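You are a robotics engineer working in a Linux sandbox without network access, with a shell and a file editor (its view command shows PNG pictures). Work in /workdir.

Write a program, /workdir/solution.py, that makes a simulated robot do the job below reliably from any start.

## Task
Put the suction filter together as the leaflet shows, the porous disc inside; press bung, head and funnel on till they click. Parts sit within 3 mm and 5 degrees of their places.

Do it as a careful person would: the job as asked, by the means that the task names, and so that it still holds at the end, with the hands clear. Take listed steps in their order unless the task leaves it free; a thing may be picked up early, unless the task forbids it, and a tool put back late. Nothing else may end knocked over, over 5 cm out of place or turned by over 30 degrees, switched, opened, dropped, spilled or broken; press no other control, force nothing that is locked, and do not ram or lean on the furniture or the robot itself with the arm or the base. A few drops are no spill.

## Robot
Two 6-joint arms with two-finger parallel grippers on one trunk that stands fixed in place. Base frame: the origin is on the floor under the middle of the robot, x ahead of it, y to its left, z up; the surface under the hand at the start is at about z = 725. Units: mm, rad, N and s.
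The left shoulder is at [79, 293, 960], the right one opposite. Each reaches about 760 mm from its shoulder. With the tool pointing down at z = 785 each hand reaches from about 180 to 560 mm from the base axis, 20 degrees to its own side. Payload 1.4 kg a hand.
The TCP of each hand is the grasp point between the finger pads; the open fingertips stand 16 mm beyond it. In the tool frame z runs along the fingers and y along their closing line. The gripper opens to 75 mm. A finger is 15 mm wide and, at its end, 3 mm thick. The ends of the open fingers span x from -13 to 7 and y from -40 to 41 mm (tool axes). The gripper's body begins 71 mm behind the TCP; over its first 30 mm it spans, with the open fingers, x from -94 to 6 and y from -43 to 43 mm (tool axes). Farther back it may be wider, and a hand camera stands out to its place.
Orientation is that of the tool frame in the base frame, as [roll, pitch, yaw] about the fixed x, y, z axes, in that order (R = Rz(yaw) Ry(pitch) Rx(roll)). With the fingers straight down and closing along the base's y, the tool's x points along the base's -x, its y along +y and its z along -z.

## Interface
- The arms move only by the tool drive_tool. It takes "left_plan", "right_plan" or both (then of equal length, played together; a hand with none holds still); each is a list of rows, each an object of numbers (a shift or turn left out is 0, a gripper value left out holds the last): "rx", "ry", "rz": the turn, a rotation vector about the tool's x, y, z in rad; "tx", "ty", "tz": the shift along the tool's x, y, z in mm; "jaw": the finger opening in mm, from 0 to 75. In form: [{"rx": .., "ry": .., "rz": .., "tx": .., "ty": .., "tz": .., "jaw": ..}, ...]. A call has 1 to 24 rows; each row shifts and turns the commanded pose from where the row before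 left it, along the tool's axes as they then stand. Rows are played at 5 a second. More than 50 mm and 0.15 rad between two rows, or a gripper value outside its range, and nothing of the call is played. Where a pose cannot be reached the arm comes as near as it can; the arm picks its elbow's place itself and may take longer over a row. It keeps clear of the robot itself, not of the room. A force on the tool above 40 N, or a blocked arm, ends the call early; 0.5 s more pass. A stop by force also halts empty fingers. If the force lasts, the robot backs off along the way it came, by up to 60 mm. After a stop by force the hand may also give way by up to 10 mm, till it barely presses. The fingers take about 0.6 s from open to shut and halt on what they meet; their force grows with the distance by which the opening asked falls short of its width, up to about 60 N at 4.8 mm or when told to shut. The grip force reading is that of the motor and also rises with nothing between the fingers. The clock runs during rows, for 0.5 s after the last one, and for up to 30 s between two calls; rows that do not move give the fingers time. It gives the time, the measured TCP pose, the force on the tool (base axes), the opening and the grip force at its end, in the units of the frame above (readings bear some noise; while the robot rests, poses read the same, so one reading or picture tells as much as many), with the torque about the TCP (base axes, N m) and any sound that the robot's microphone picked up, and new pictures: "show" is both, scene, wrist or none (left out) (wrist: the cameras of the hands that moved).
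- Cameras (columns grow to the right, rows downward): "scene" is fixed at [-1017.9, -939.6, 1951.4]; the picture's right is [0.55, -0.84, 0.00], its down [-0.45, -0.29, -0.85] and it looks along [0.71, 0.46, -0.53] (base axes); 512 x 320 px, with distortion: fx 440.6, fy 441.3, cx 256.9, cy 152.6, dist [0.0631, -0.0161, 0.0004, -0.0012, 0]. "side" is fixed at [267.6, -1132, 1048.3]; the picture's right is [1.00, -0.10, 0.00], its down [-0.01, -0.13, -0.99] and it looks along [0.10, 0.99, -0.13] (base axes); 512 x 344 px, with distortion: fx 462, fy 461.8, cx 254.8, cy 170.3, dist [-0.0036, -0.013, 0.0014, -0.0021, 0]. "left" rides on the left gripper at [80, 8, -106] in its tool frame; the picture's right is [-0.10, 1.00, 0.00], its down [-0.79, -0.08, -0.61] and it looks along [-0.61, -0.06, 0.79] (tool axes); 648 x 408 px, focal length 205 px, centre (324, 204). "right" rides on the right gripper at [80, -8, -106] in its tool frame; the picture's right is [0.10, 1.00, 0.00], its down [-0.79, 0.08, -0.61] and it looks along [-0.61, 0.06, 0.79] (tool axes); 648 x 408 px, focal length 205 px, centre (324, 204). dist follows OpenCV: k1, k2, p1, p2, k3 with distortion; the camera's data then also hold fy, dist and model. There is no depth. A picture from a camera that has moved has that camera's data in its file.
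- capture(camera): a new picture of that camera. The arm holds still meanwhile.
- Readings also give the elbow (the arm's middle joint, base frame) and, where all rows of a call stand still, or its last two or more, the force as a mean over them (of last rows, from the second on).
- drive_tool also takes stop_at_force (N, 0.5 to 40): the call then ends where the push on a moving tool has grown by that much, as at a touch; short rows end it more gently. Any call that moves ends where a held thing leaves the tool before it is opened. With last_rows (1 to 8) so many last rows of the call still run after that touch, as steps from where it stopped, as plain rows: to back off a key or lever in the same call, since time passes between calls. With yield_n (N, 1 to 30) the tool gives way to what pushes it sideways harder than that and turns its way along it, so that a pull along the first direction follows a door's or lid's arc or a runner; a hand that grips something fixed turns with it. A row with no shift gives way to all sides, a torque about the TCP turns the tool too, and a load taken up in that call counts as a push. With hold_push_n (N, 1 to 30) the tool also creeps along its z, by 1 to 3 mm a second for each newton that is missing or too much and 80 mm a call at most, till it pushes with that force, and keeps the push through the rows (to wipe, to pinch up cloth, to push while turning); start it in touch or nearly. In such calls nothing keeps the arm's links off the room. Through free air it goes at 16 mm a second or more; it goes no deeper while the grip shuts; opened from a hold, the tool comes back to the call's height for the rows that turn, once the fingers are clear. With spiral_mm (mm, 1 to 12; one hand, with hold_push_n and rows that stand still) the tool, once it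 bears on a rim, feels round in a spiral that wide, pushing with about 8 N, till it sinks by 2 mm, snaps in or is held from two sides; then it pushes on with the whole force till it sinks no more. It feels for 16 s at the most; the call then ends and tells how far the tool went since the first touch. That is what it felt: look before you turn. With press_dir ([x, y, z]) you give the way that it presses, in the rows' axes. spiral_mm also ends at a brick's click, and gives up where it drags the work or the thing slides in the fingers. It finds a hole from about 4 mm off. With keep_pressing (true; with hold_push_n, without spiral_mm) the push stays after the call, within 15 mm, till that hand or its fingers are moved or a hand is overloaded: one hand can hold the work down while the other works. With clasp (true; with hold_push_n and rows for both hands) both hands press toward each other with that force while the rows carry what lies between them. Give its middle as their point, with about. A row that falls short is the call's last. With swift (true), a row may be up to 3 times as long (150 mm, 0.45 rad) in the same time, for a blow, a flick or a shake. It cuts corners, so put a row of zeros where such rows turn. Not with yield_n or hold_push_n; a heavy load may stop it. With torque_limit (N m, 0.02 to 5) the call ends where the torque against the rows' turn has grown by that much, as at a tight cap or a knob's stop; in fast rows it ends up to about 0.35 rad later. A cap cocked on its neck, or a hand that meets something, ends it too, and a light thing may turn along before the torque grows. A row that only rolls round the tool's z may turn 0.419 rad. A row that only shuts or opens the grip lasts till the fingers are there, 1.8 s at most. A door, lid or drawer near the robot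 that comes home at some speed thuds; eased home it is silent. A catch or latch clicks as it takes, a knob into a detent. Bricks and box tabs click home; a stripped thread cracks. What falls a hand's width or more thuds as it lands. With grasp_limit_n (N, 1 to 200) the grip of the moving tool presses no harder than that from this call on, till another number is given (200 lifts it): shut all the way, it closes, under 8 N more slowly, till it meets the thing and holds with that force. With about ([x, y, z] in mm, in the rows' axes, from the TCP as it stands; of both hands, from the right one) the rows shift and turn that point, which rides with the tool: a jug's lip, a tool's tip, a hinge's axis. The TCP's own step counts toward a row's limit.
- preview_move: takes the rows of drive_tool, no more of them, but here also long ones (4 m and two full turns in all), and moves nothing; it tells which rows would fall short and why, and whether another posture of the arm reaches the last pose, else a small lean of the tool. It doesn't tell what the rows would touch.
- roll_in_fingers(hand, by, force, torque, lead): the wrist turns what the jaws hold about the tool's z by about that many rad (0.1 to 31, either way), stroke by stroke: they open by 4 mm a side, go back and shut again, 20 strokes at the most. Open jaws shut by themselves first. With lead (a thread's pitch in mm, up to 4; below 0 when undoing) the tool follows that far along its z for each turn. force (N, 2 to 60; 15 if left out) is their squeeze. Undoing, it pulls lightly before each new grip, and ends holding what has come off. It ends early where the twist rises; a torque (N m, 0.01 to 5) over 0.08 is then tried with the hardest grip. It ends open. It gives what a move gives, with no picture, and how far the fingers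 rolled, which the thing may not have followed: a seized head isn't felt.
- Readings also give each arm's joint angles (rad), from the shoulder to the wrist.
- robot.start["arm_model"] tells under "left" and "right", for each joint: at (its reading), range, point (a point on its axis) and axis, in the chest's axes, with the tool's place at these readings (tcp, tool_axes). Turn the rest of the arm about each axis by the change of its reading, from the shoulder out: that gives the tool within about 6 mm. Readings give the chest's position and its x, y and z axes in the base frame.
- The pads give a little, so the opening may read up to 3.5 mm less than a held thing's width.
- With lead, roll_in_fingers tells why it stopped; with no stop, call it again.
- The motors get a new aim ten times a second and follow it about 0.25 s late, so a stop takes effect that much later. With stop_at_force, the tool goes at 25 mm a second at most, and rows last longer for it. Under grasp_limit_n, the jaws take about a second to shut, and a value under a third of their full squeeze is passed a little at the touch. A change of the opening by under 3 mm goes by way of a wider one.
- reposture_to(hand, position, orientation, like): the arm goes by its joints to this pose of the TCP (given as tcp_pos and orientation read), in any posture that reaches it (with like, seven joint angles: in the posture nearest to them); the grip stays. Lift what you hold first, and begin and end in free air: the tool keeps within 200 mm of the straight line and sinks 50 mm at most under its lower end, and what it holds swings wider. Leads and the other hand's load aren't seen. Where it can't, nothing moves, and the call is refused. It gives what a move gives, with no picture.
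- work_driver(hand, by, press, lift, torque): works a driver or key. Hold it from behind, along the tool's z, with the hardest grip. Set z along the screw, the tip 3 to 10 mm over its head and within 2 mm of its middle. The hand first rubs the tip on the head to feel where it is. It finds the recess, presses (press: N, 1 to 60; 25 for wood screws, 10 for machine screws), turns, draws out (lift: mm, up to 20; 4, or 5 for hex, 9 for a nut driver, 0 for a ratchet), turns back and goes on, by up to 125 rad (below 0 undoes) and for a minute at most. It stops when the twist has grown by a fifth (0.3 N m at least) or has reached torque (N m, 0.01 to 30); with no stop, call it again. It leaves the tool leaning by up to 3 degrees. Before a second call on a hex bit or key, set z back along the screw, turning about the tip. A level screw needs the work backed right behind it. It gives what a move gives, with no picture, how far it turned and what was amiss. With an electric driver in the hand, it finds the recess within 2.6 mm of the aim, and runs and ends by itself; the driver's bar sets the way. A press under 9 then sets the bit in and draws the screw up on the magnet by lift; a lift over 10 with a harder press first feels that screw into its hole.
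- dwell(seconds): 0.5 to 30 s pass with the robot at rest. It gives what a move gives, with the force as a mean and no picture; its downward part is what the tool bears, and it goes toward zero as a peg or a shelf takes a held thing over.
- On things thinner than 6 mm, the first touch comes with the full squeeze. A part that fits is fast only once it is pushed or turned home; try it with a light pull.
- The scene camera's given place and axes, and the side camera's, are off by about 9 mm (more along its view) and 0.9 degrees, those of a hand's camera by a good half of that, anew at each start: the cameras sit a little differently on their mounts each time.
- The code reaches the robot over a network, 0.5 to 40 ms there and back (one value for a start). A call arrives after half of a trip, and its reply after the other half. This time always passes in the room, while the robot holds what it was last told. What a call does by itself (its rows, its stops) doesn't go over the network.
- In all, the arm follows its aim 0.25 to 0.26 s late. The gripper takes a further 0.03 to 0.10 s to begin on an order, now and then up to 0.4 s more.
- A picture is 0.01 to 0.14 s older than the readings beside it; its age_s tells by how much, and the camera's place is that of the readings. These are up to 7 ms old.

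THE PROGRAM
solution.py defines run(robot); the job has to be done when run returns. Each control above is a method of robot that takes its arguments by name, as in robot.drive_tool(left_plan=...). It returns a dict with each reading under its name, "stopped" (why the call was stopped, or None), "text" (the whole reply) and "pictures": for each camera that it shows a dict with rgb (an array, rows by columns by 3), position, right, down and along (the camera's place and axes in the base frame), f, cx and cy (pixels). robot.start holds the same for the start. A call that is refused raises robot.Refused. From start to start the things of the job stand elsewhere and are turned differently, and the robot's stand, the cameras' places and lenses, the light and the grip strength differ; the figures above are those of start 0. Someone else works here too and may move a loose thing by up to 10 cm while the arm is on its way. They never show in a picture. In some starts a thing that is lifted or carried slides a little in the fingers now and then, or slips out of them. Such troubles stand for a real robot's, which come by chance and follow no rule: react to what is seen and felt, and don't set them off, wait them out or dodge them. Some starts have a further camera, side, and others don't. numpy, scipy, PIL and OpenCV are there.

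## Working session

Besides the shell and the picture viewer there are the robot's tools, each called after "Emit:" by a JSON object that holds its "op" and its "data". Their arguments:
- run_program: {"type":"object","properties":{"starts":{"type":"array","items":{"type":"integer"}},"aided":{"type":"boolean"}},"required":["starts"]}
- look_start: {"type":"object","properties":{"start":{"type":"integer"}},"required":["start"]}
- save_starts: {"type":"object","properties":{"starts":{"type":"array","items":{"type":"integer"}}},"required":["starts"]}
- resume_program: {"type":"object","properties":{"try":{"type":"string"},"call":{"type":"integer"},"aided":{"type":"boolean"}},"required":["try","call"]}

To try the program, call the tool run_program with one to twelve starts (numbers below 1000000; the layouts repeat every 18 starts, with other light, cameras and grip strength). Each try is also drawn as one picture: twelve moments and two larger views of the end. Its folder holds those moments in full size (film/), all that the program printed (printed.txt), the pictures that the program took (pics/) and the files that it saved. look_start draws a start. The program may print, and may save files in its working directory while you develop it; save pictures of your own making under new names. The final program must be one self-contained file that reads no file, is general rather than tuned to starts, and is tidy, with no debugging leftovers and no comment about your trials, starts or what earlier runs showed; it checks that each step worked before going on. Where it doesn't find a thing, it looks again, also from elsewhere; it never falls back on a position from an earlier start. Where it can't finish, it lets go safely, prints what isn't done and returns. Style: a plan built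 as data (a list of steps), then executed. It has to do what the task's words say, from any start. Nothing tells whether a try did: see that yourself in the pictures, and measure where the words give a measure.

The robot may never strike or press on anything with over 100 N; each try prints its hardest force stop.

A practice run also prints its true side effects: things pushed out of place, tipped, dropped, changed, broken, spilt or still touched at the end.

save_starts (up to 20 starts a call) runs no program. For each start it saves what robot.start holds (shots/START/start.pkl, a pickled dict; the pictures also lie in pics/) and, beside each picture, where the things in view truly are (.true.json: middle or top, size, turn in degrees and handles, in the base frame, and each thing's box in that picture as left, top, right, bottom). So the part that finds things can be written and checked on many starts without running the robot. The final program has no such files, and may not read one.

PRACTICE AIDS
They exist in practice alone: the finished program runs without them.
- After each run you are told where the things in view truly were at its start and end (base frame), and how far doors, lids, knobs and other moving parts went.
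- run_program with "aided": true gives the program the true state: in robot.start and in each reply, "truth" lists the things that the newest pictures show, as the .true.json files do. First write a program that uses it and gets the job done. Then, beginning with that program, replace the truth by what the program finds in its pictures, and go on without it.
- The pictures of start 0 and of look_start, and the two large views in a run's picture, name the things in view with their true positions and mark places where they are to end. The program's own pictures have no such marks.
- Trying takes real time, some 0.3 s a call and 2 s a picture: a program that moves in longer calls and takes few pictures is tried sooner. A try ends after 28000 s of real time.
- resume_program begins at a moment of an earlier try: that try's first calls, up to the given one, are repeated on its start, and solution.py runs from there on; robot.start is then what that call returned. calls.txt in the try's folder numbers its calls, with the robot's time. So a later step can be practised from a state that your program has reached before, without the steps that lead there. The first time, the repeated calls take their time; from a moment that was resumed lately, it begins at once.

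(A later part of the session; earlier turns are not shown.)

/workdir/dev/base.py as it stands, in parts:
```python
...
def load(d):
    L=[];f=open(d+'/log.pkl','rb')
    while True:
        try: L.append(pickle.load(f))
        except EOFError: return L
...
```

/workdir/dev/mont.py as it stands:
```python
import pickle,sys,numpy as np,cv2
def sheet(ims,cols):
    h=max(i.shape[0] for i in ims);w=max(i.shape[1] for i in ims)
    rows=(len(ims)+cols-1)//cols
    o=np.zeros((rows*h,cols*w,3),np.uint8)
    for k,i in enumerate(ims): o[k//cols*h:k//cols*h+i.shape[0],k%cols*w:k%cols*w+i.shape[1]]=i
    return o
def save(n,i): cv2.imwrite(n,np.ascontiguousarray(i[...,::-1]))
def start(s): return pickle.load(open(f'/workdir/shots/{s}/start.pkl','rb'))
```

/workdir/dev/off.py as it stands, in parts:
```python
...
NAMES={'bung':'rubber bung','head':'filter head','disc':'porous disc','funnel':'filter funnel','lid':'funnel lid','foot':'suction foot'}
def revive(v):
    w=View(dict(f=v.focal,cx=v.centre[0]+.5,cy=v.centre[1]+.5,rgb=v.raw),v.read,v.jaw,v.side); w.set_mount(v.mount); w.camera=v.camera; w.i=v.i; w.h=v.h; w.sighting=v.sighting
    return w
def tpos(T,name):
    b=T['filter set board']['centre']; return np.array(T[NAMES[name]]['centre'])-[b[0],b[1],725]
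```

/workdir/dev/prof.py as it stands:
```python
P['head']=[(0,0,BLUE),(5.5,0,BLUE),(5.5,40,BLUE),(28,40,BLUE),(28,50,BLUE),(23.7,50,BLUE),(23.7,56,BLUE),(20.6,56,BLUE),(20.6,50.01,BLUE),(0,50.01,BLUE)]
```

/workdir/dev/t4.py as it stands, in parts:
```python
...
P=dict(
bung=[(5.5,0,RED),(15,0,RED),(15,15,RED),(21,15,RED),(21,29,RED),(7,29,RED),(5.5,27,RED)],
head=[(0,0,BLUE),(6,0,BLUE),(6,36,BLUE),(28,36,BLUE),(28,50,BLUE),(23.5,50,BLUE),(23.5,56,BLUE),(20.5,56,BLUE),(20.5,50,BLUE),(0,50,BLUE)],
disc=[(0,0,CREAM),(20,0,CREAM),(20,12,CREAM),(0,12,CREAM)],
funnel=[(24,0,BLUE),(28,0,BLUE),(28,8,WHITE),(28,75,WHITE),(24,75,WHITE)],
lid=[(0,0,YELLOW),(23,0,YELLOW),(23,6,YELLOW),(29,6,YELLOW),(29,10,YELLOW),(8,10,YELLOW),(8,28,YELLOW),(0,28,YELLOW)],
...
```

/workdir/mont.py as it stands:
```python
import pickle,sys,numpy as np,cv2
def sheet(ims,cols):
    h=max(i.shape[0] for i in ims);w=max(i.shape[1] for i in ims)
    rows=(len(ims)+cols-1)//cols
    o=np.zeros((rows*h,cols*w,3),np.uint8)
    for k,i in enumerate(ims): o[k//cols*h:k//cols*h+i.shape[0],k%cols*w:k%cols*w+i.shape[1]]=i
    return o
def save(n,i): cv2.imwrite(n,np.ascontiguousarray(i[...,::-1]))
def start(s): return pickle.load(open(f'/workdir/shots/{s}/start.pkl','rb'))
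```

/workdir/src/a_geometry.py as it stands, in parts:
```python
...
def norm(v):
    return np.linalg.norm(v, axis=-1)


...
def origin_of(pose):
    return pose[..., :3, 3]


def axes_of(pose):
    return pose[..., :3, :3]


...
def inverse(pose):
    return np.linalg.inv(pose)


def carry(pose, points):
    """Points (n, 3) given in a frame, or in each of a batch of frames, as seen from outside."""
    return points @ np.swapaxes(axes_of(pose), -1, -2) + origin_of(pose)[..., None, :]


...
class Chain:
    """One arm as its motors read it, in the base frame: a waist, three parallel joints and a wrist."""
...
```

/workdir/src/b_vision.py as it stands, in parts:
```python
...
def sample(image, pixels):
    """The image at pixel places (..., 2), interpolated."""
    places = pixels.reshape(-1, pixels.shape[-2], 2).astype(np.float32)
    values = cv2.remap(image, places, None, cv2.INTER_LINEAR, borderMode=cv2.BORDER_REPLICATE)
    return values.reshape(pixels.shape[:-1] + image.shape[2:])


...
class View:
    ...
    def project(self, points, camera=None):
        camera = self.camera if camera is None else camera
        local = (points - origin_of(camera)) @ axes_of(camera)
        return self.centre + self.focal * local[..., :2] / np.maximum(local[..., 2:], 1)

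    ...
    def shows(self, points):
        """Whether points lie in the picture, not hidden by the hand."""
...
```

View /workdir/v/b.png

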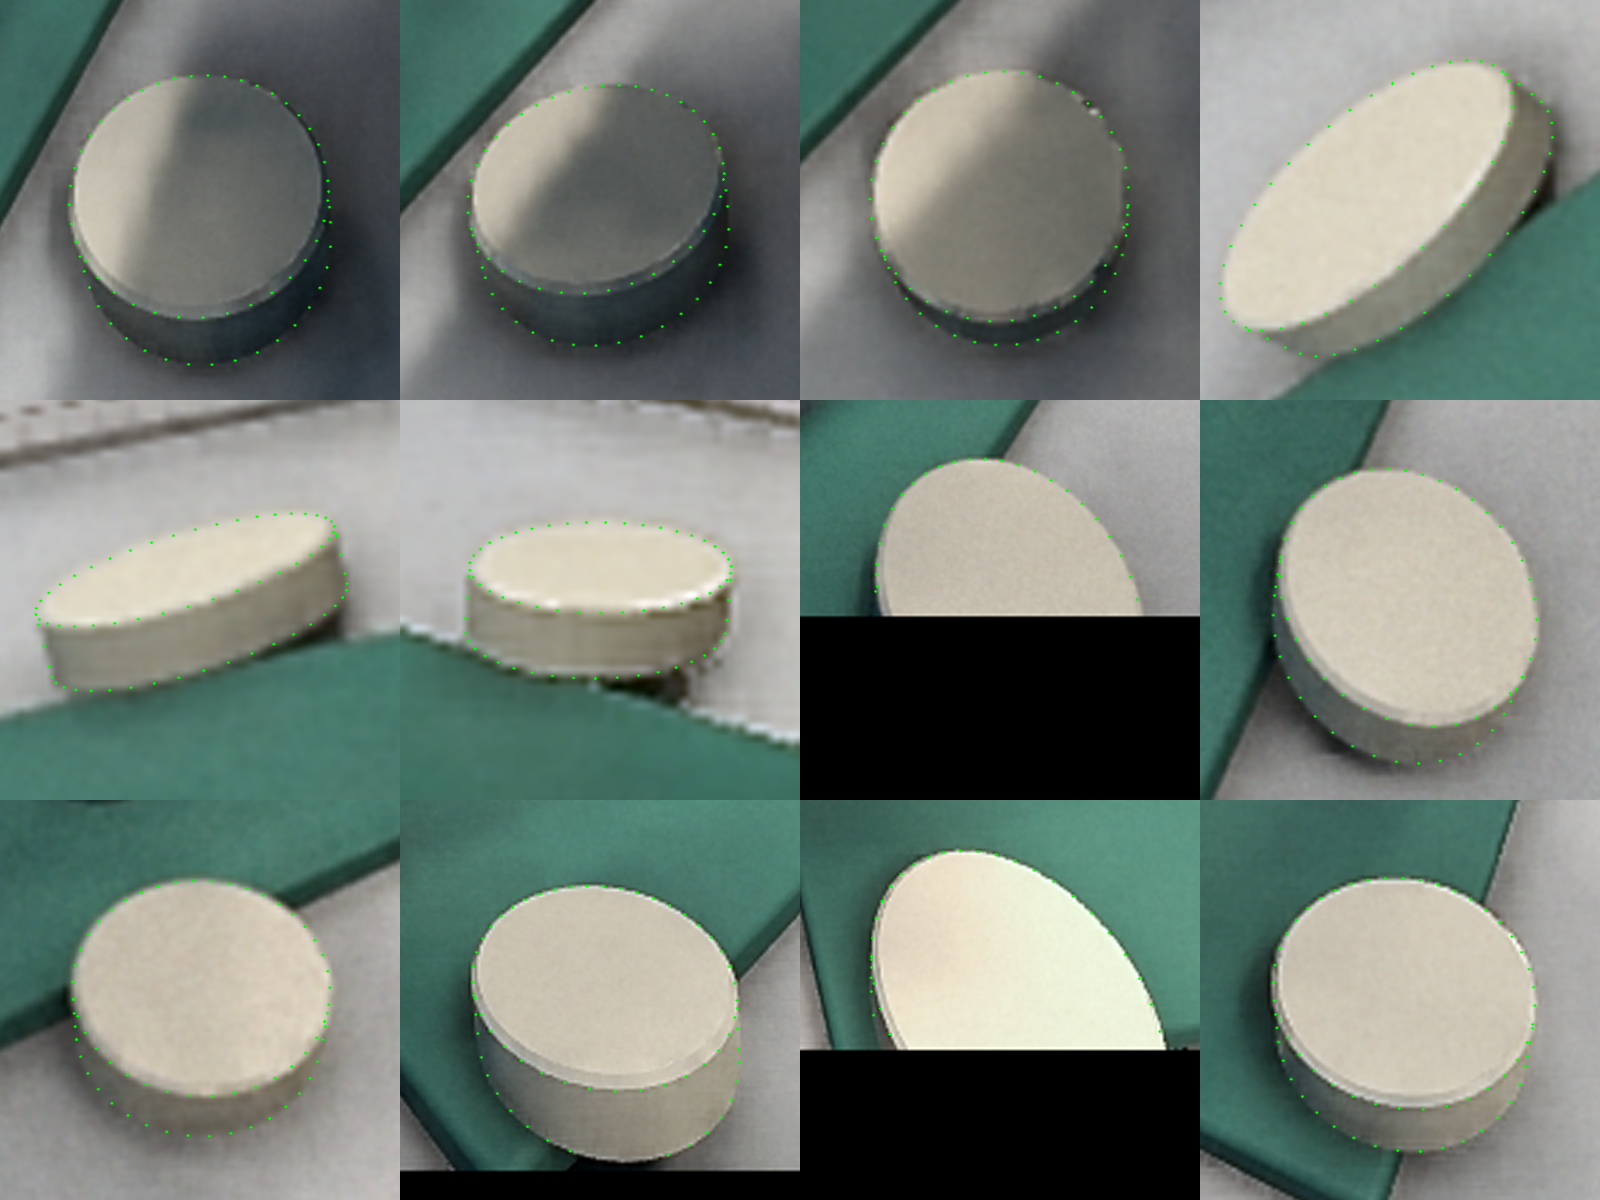

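View /workdir/v/a.png

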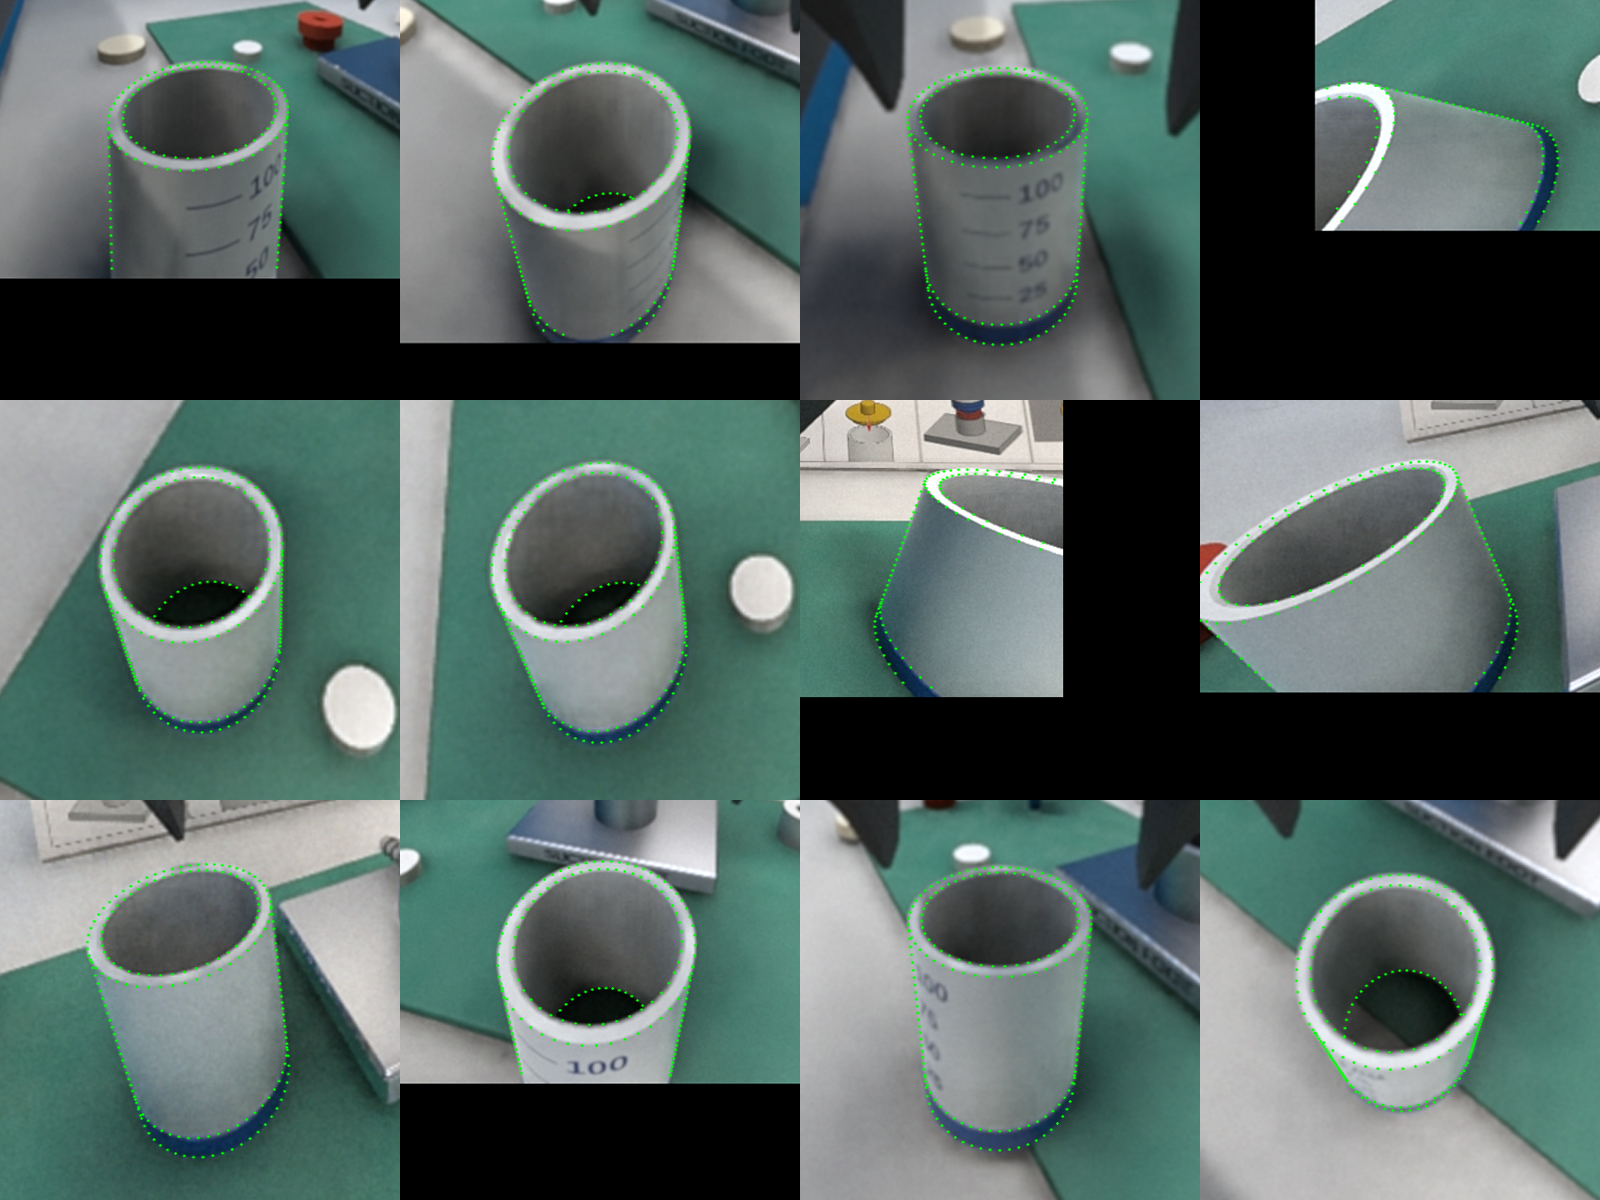

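```bash
cd /workdir/dev && python t4.py lid 42 10; cp ../v/a.png ../v/b.png; python t4.py foot 60 8
```

```text
3 [-0.33 -0.19  1.15] 0.6077022286323227 0 [0.7] 0.0875861644744873 0.008263826370239258
11 [ 0.08 -0.31  1.24] 0.40819536525451316 0 [0.76] 0.09090280532836914 0.008660078048706055
13 [-0.78 -0.08  1.41] 0.23335323247349485 0 [0.82] 0.08721733093261719 0.01273798942565918
14 [-0.2  -0.44  1.08] 0.2925780563116599 0 [0.75] 0.08737039566040039 0.008440494537353516
[[0.0, 0.5], [22.7, 0.5], [22.7, 7.4], [29.0, 7.4], [29.0, 10.5], [8.2, 10.5], [8.2, 28.0], [0.0, 28.0]] [   0.   65.    0.  221. 1026.   91.  109.    0.]
[[0.0, 1.0], [22.6, 1.0], [22.6, 8.1], [29.0, 8.1], [29.0, 11.0], [8.4, 11.0], [8.4, 28.0], [0.0, 28.0]] [   0.   81.    0.  307. 1034.  114.  146.    0.]
[[0.0, 1.2], [22.5, 1.2], [22.5, 8.5], [29.0, 8.5], [29.0, 11.3], [8.6, 11.3], [8.6, 28.0], [0.0, 28.0]] [   0.   83.    0.  317. 1034.  138.  195.    0.]
[[0.0, 1.4], [22.6, 1.4], [22.6, 8.6], [29.0, 8.6], [29.0, 11.4], [8.6, 11.4], [8.6, 28.0], [0.0, 28.0]] [   0.   84.    0.  321. 1033.  157.  224.    0.]
[[0.0, 1.4], [22.6, 1.4], [22.6, 8.6], [29.0, 8.6], [29.0, 11.4], [8.7, 11.4], [8.7, 28.0], [0.0, 28.0]] [   0.   86.    0.  322. 1034.  160.  225.    0.]
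[[0.0, 1.5], [22.7, 1.5], [22.7, 8.6], [29.0, 8.6], [29.0, 11.4], [8.7, 11.4], [8.7, 28.0], [0.0, 28.0]] [   0.   87.    0.  323. 1035.  159.  223.    0.]
[[0.0, 1.5], [22.7, 1.5], [22.7, 8.6], [29.0, 8.6], [29.0, 11.4], [8.7, 11.4], [8.7, 28.0], [0.0, 28.0]] [   0.   84.    0.  324. 1035.  159.  223.    0.]
[[0.0, 1.6], [22.8, 1.6], [22.8, 8.6], [29.0, 8.6], [29.0, 11.4], [8.7, 11.4], [8.7, 28.0], [0.0, 28.0]] [   0.   85.    0.  324. 1035.  159.  222.    0.]
[[0.0, 1.6], [22.8, 1.6], [22.8, 8.6], [29.0, 8.6], [29.0, 11.4], [8.7, 11.4], [8.7, 28.0], [0.0, 28.0]] [   0.   86.    0.  324. 1036.  159.  222.    0.]
[[0.0, 1.6], [22.9, 1.6], [22.9, 8.6], [29.0, 8.6], [29.0, 11.4], [8.7, 11.4], [8.7, 28.0], [0.0, 28.0]] [   0.   87.    0.  324. 1037.  159.  222.    0.]
3 [-0.4  -0.73  0.88] 2.923624967166969 0 [0.65] 0.08604693412780762 0.008404016494750977
11 [-1.1   1.34  1.31] 2.9771091260660913 0 [0.68] 0.08411526679992676 0.007541179656982422
13 [0.37 0.59 0.63] 4.30404274197928 0 [0.65] 0.08681917190551758 0.007469654083251953
14 [ 0.01 -1.78 -0.69] 5.509454293815433 0 [0.7] 0.08290815353393555 0.007260560989379883
[[15.6, 14.2], [22.2, 14.2], [22.2, 58.0], [17.0, 58.0], [15.6, 55.9]] [ 17. 123. 372. 454. 316.]
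[[15.7, 14.5], [22.4, 14.5], [22.4, 58.0], [17.0, 58.0], [15.7, 55.8]] [ 17. 126. 391. 445. 319.]
[[15.8, 14.8], [22.6, 14.8], [22.6, 58.0], [16.9, 58.0], [15.8, 55.8]] [ 18. 125. 411. 435. 326.]
[[15.9, 15.3], [22.8, 15.3], [22.8, 58.0], [16.9, 58.0], [15.9, 55.8]] [ 21. 131. 453. 448. 337.]
[[16.0, 15.8], [23.1, 15.8], [23.1, 58.0], [17.0, 58.0], [16.0, 55.7]] [ 22. 131. 486. 484. 342.]
[[16.2, 16.3], [23.4, 16.3], [23.4, 58.0], [17.2, 58.0], [16.2, 55.7]] [ 24. 143. 549. 508. 371.]
[[16.4, 17.0], [23.7, 17.0], [23.7, 58.0], [17.4, 58.0], [16.4, 55.7]] [ 24. 156. 617. 522. 421.]
[[16.5, 17.8], [23.9, 17.8], [23.9, 58.0], [17.7, 58.0], [16.5, 55.8]] [ 28. 171. 779. 615. 458.]
```

View /workdir/v/b.png

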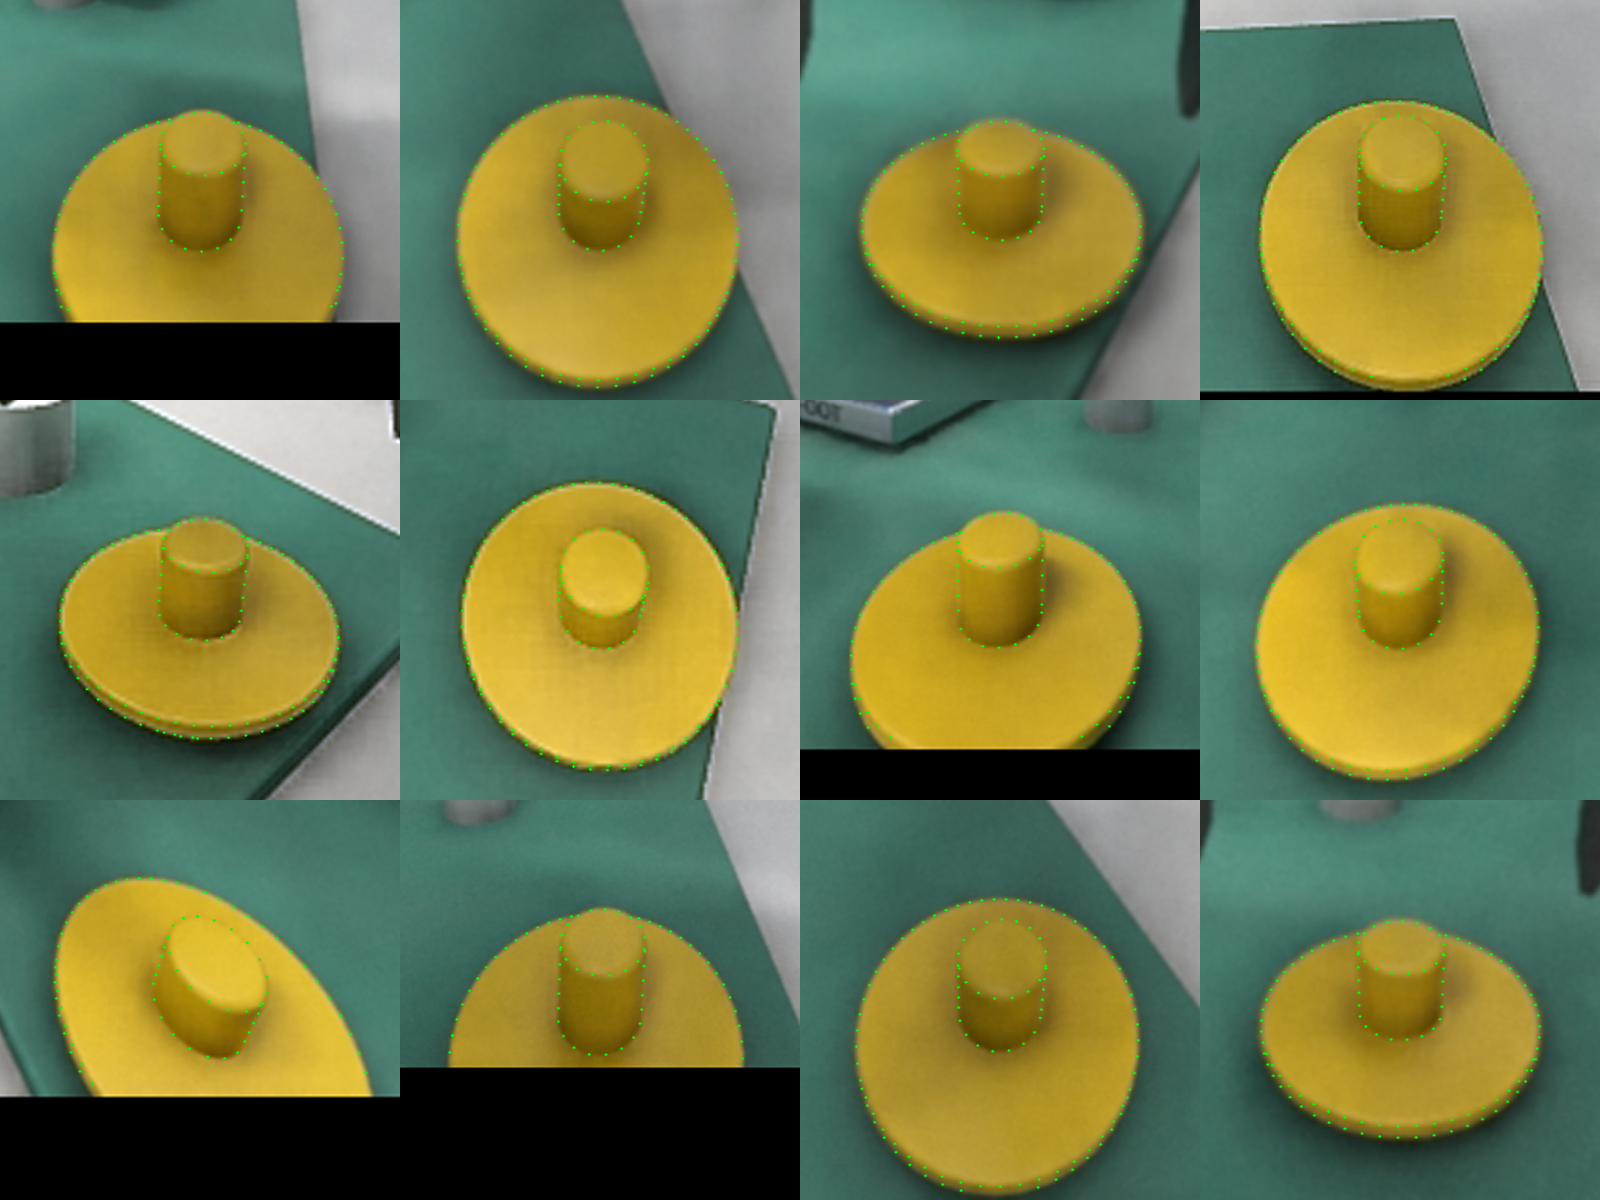

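View /workdir/v/a.png

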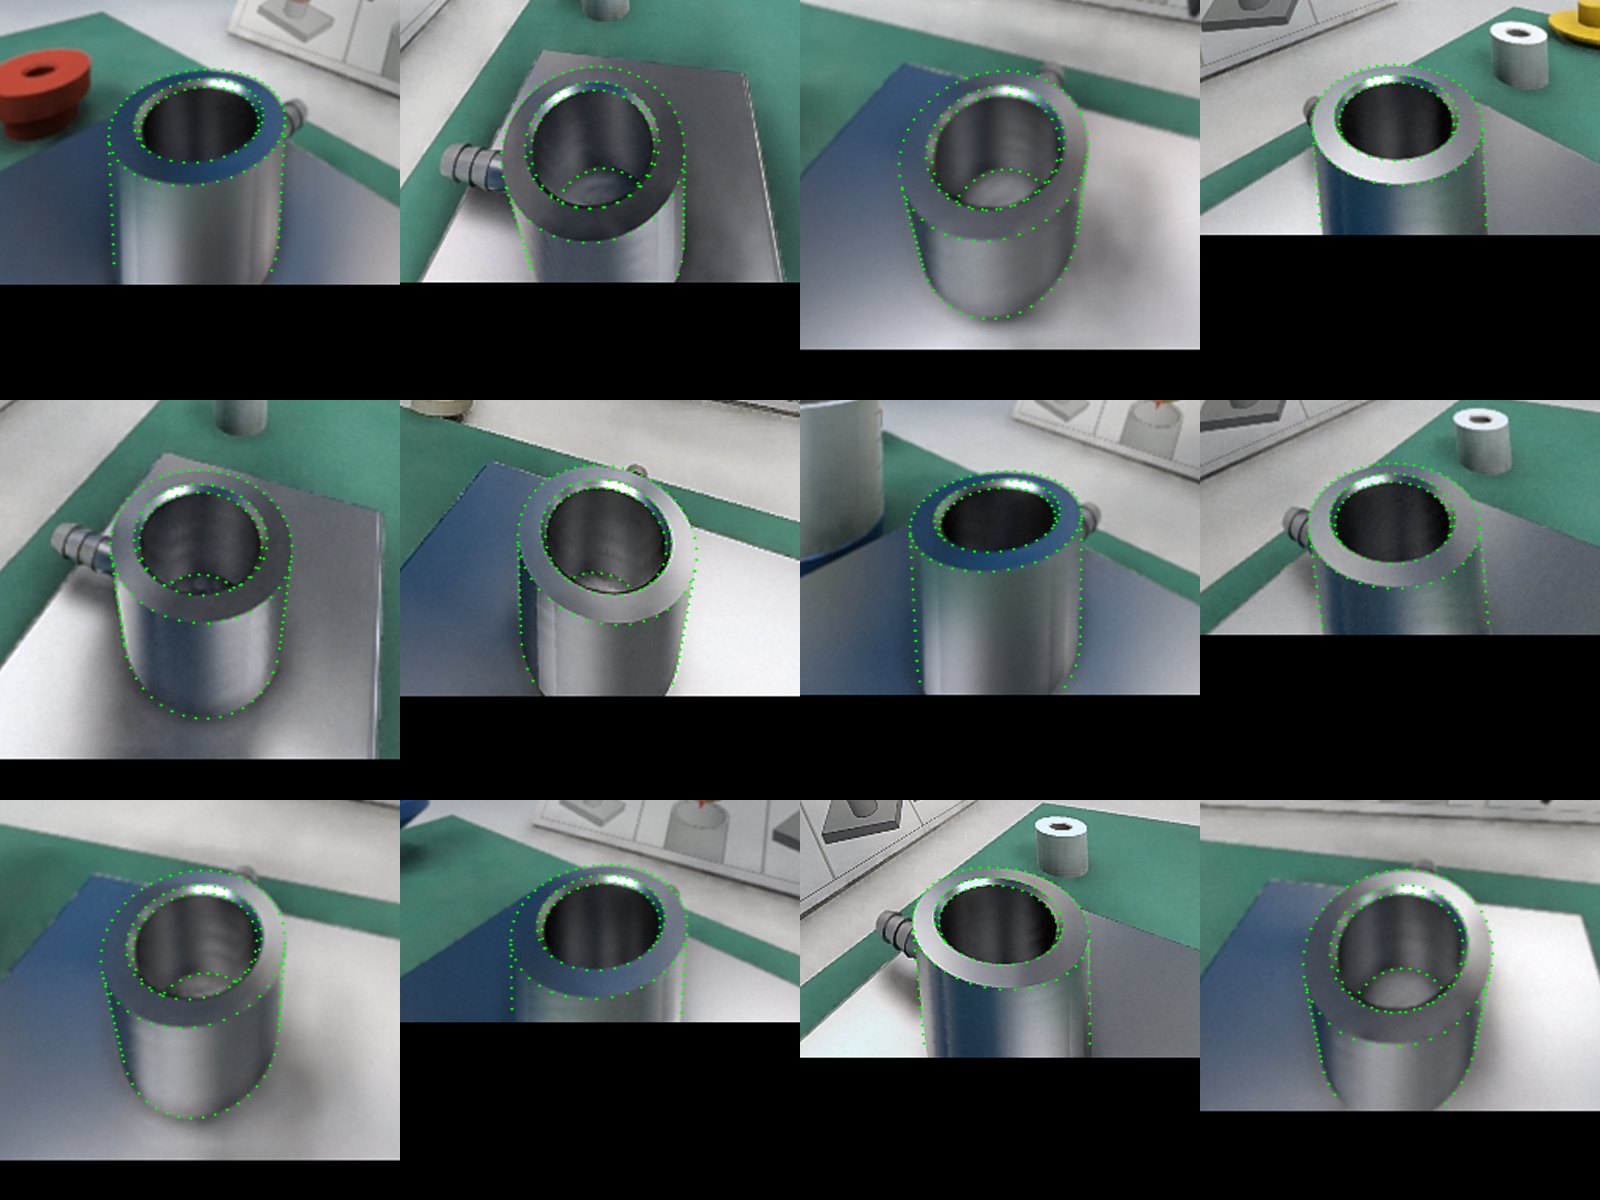

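```bash
cd /workdir/dev && cat >> prof.py <<'E'
P['foot']=[(16.5,14,STEEL),(24,14.01,STEEL),(24,58,STEEL),(18,58,STEEL),(16.5,56,STEEL)]
E
python t4.py foot 60 6; cat > t5.py <<'E'
from off import *
D=pickle.load(open('d4.pkl','rb'))
ims=[]
for s in (3,14):
    vs,T=D[s]; vs=[revive(v) for v in vs if origin_of(v.camera)[2]>200]
    for z in (8,20,36):
        g=np.mgrid[130:-130:-.5,170:-170:-.65,z:z+1].transpose(1,2,3,0)[:,:,0].astype(float)
        st=[]
        for v in vs[:24]:
            im=sample(v.rgb,v.project(g)); im[~v.shows(g)]=np.nan; st.append(im)
        m=np.nan_to_num(np.nanmedian(st,0)).clip(0,255).astype(np.uint8)
        for x in range(-100,101,50):
            for y in range(-150,151,50): cv2.circle(m,(int((170-y)/.65),int((130-x)/.5)),1,(255,0,0),-1)
        ims.append(m)
save('../v/a.png',sheet(ims,3))
E
python t5.py 2>/dev/null
```

```text
3 [-2.38  0.04  1.25] 0.39762737168524404 0 [0.82] 0.09339618682861328 0.007296085357666016
11 [-1.69  0.22  0.66] 0.5300751692879936 0 [0.83] 0.1279139518737793 0.007989168167114258
13 [-1.98 -0.34  0.89] 0.6935523649440195 0 [0.76] 0.08871865272521973 0.007606983184814453
14 [-1.38 -0.22  0.55] 0.9547206426301699 0 [0.81] 0.10145926475524902 0.007788419723510742
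[[16.4, 14.4], [24.0, 14.5], [24.0, 58.0], [17.9, 58.0], [16.4, 56.0]] [ 21. 122. 856. 682. 550.]
[[16.4, 14.7], [24.1, 14.7], [24.1, 58.0], [17.8, 58.0], [16.4, 56.1]] [ 22. 126. 868. 690. 544.]
[[16.4, 15.0], [24.1, 14.9], [24.1, 58.0], [17.8, 58.0], [16.4, 56.1]] [ 23. 131. 870. 690. 549.]
[[16.4, 15.2], [24.1, 15.0], [24.1, 58.0], [17.8, 58.0], [16.4, 56.1]] [ 25. 133. 871. 689. 551.]
[[16.4, 15.4], [24.1, 15.1], [24.1, 58.0], [17.8, 58.0], [16.4, 56.1]] [ 26. 132. 872. 690. 552.]
[[16.4, 15.5], [24.1, 15.2], [24.1, 58.0], [17.8, 58.0], [16.4, 56.1]] [ 26. 131. 874. 690. 553.]
```

View /workdir/v/a.png

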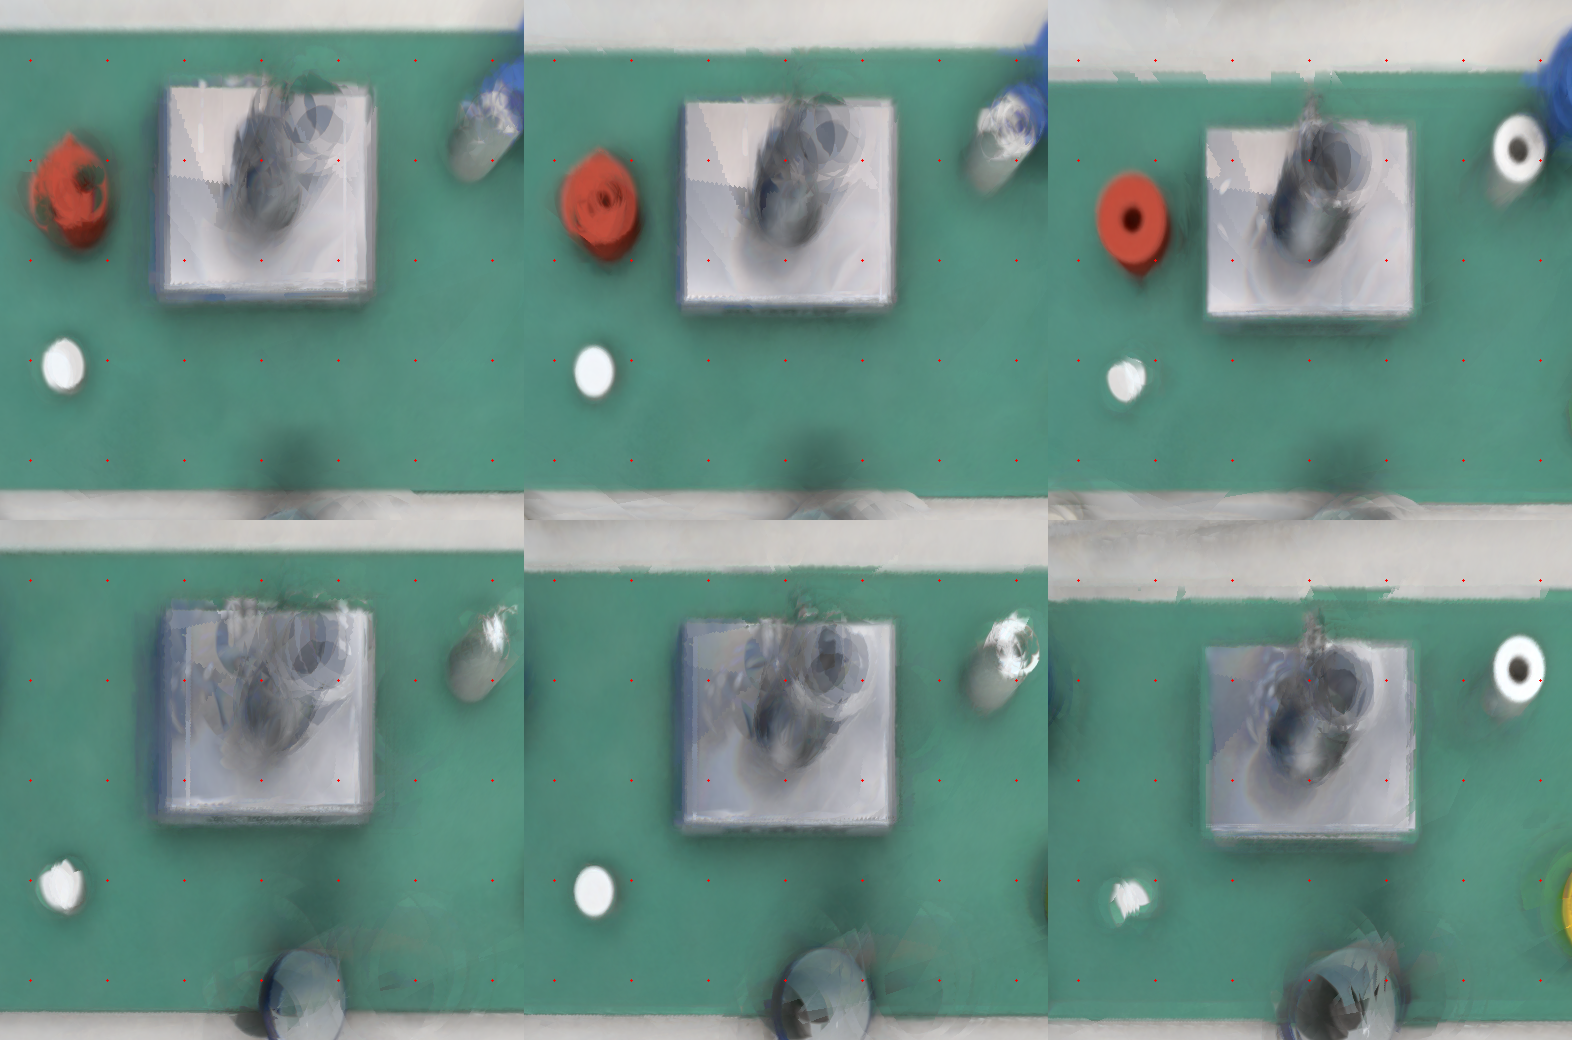

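```bash
cd /workdir/dev && cat > t6.py <<'E'
from off import *
st=start(0); ch=Chain(st['arm_model']['left'],st['chest position'])
print(ch.points, ch.axes, ch.limits, ch.at); print(carry(inverse(ch.tool),ch.points), ch.axes@axes_of(ch.tool))
for s in range(18):
    T={}
    for k in (s,s+18):
        for f in glob.glob(f'../shots/{k}/pics/*.true.json'):
            j=json.load(open(f)); j=j if isinstance(j,list) else j.get('things',j)
            for t in j: T.setdefault(t['name'],t)
    b=T['filter set board']['centre']; f=np.array(b[:2])+[25,0]
    print(s,b[:2],'r foot',int(norm(f-[60,300])),int(norm(f-[60,-300])),end=' | ')
    for n in list(NAMES)[:5]:
        c=np.array(T[NAMES[n]]['centre'][:2]); print(n,tpos(T,n).astype(int),T[NAMES[n]]['tilt'],int(norm(c-[60,300])),int(norm(c-[60,-300])),end='; ')
    print()
E
python t6.py; cat stiff.py; ls ../runs/*/self.pkl ../runs
```

```text
[[  60.1  299.9  919. ]
 [  78.9  293.1  959.9]
 [ 158.4  264.6 1210. ]
 [ 395.6  179.4 1200. ]
 [ 433.2  165.9 1126.3]
 [ 396.4  179.5 1090.7]] [[ 0.    0.   -1.  ]
 [ 0.34  0.94  0.  ]
 [ 0.34  0.94  0.  ]
 [ 0.34  0.94  0.  ]
 [ 0.94 -0.34  0.01]
 [-0.01 -0.01  1.  ]] [[-2.58  3.02]
 [-1.54  2.06]
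 [ 0.03  3.05]
 [-1.54  1.54]
 [ 0.03  3.11]
 [-2.06  2.06]] [0.34 0.33 1.53 1.28 1.58 0.34]
[[ 294.86  116.69   38.26]
 [ 275.64  110.26   -2.5 ]
 [ 193.67   83.71 -252.02]
 [ -44.16    0.48 -240.32]
 [ -81.21  -13.07 -166.35]
 [ -43.98    0.03 -131.01]] [[ 0.01 -0.01  1.  ]
 [-0.33  0.94  0.01]
 [-0.33  0.94  0.01]
 [-0.33  0.94  0.01]
 [-0.94 -0.33 -0.  ]
 [ 0.    0.   -1.  ]]
0 [430.0, 40.0] r foot 472 521 | bung [ 54 189  22] 0 429 677; head [ 105 -183   36] 0 649 500; disc [-144  -67    6] 0 397 354; funnel [-131  136   43] 13 269 532; lid [ -66 -226   22] 0 573 324; 
1 [430.0, -10.0] r foot 502 490 | bung [-76 158  22] 0 330 535; head [ -79 -249   36] 0 630 293; disc [ 85 277   6] 0 456 726; funnel [131  39  43] 13 569 599; lid [-107  -98   22] 0 485 325; 
2 [380.0, -60.0] r foot 498 420 | bung [ 97 297  14] 0 421 679; head [ 88 143  36] 0 462 559; disc [-154   94    6] 0 313 372; funnel [-106  -63   45] 0 474 277; lid [-131 -177   19] 13 569 199; 
3 [380.0, -60.0] r foot 498 420 | bung [ 20 115  22] 0 419 491; head [  75 -170   36] 0 661 401; disc [-147  193    6] 0 240 466; funnel [-154  -15   37] 0 410 279; lid [ -65 -222   22] 0 635 255; 
4 [380.0, -10.0] r foot 463 450 | bung [-104   14   22] 0 366 372; head [  49 -187   36] 0 619 383; disc [ 99 224  14] 0 427 663; funnel [-16 270  42] 11 306 637; lid [-131  128   19] 13 262 458; 
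5 [480.0, 40.0] r foot 515 560 | bung [143 228  19] 68 563 799; head [  71 -202   36] 0 674 510; disc [-74  59  14] 0 400 528; funnel [-68 210  45] 0 355 652; lid [ -93 -101   22] 0 487 405; 
6 [480.0, -60.0] r foot 572 505 | bung [ 30 219  22] 0 471 642; head [-78 -24  36] 0 514 404; disc [ -7 113  14] 0 481 543; funnel [-166  147   37] 0 331 462; lid [ -88 -144   22] 0 603 345; 
7 [430.0, 40.0] r foot 472 521 | bung [144 156  19] 68 524 714; head [ -78 -243   36] 0 581 307; disc [-90 154  14] 0 299 567; funnel [-73 274  42] 10 297 682; lid [-129    9   19] 14 347 424; 
8 [430.0, 40.0] r foot 472 521 | bung [-131   87   18] 19 295 489; head [-146 -239   28] 0 546 245; disc [-119  -57   13] 23 404 378; funnel [ 20 289  37] 0 391 740; lid [  11 -244   22] 0 631 392; 
9 [430.0, 40.0] r foot 472 521 | bung [-114  -80   22] 0 425 364; head [122  39  28] 0 539 621; disc [-67 284   6] 0 303 693; funnel [ 78 213  45] 0 450 711; lid [-138 -195   18] 11 510 273; 
10 [480.0, 90.0] r foot 492 591 | bung [-144  134   19] 68 286 592; head [-149 -246   28] 0 530 306; disc [-91 265  10] 14 333 732; funnel [ 31 234  45] 0 451 769; lid [ -49 -131   22] 0 503 452; 
11 [380.0, 40.0] r foot 432 484 | bung [-139   43   19] 68 282 423; head [-97 -59  36] 0 389 358; disc [130 141  10] 14 465 658; funnel [-53 185  45] 0 277 588; lid [  40 -221   22] 0 600 379; 
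12 [430.0, 90.0] r foot 447 555 | bung [-100  206   22] 0 270 654; head [  -6 -262   28] 0 596 385; disc [-136  100    6] 0 258 543; funnel [ 91 235  45] 0 461 776; lid [-154  -15   14] 0 311 432; 
13 [430.0, -10.0] r foot 502 490 | bung [ 77 227  22] 0 454 683; head [-113  -60   36] 0 450 344; disc [-133  147   10] 13 287 497; funnel [ 17 118  45] 0 432 562; lid [ -79 -155   22] 0 548 320; 
14 [430.0, -110.0] r foot 569 438 | bung [-35 242  22] 0 374 546; head [ 39 193  36] 0 463 560; disc [-109  223   14] 0 321 488; funnel [-112  -26   45] 0 506 305; lid [ -55 -202   22] 0 688 315; 
15 [380.0, -60.0] r foot 498 420 | bung [113  32  22] 0 543 511; head [-107 -244   36] 0 640 213; disc [ 66 243  14] 0 403 618; funnel [-137   -1   42] 11 404 301; lid [ -46 -124   22] 0 556 297; 
16 [530.0, -60.0] r foot 612 550 | bung [-66 -26  22] 0 558 457; head [-153 -244   28] 0 682 317; disc [-134  154   10] 13 394 517; funnel [ 30 194  45] 0 526 662; lid [-141  -27   14] 0 507 391; 
17 [380.0, -10.0] r foot 463 450 | bung [-151  106   21] 90 264 430; head [-125  -64   28] 0 421 298; disc [137  -7   6] 0 556 537; funnel [ 70 191  45] 0 407 619; lid [  -4 -260   20] 16 651 317; 
from vis0 import *
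np.set_printoptions(suppress=True,linewidth=200)
for d in ('006_start3','006_start14','003_start0','003_start11','004_start13'):
    L=load('../runs/'+d); st=L[0][2]
    for h in ('left','right'):
        k=Kin(st,h); p,R=pose(st,h); A=[];B=[]
        for n,kw,r in L[1:]:
            if r['stopped'] or 'short' in r['text']: break
            if h+'_plan' not in kw: continue
            for row in kw[h+'_plan']:
                p=p+R@[row.get(a,0) for a in ('tx','ty','tz')]; R=R@rv([row.get(a,0) for a in ('rx','ry','rz')])
            a,Q=pose(r,h); q=np.array(r[h+'_joint angles'])[J]; Jm=k.fk(q,True)[2]
            A.append(np.linalg.solve(Jm,np.r_[a-p,lg(Q@R.T)])); B.append(Jm.T@np.r_[np.array(r.get(h+'_mean force',r[h+'_wrist_force']))/1000,r[h+'_ft_torque']])
        A=np.array(A);B=np.array(B)
        if len(A)<10: continue
        print(d,h,len(A),np.array([np.polyfit(A[:,i],B[:,i],1)[0] for i in range(6)]).round(1),np.array([np.corrcoef(A[:,i],B[:,i])[0,1] for i in range(6)]).round(2),np.degrees(A.std(0)).round(2))
for d in ('003_start3','004_start3','004_start11','002_start0'):
    try: L=load('../runs/'+d)
    except: continue
    if d[:3]=='002': continue
    for n,kw,r in L[1:]:
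        if 'short' in r['text']: print(d,r['stopped'],r['text'].split('\n')[-1],[k for k in r if 'short' in k])
../runs/007_start3/self.pkl

../runs:
002_start0
003_start0
003_start11
003_start3
004_start11
004_start13
004_start14
004_start3
006_start14
006_start3
007_start3
```

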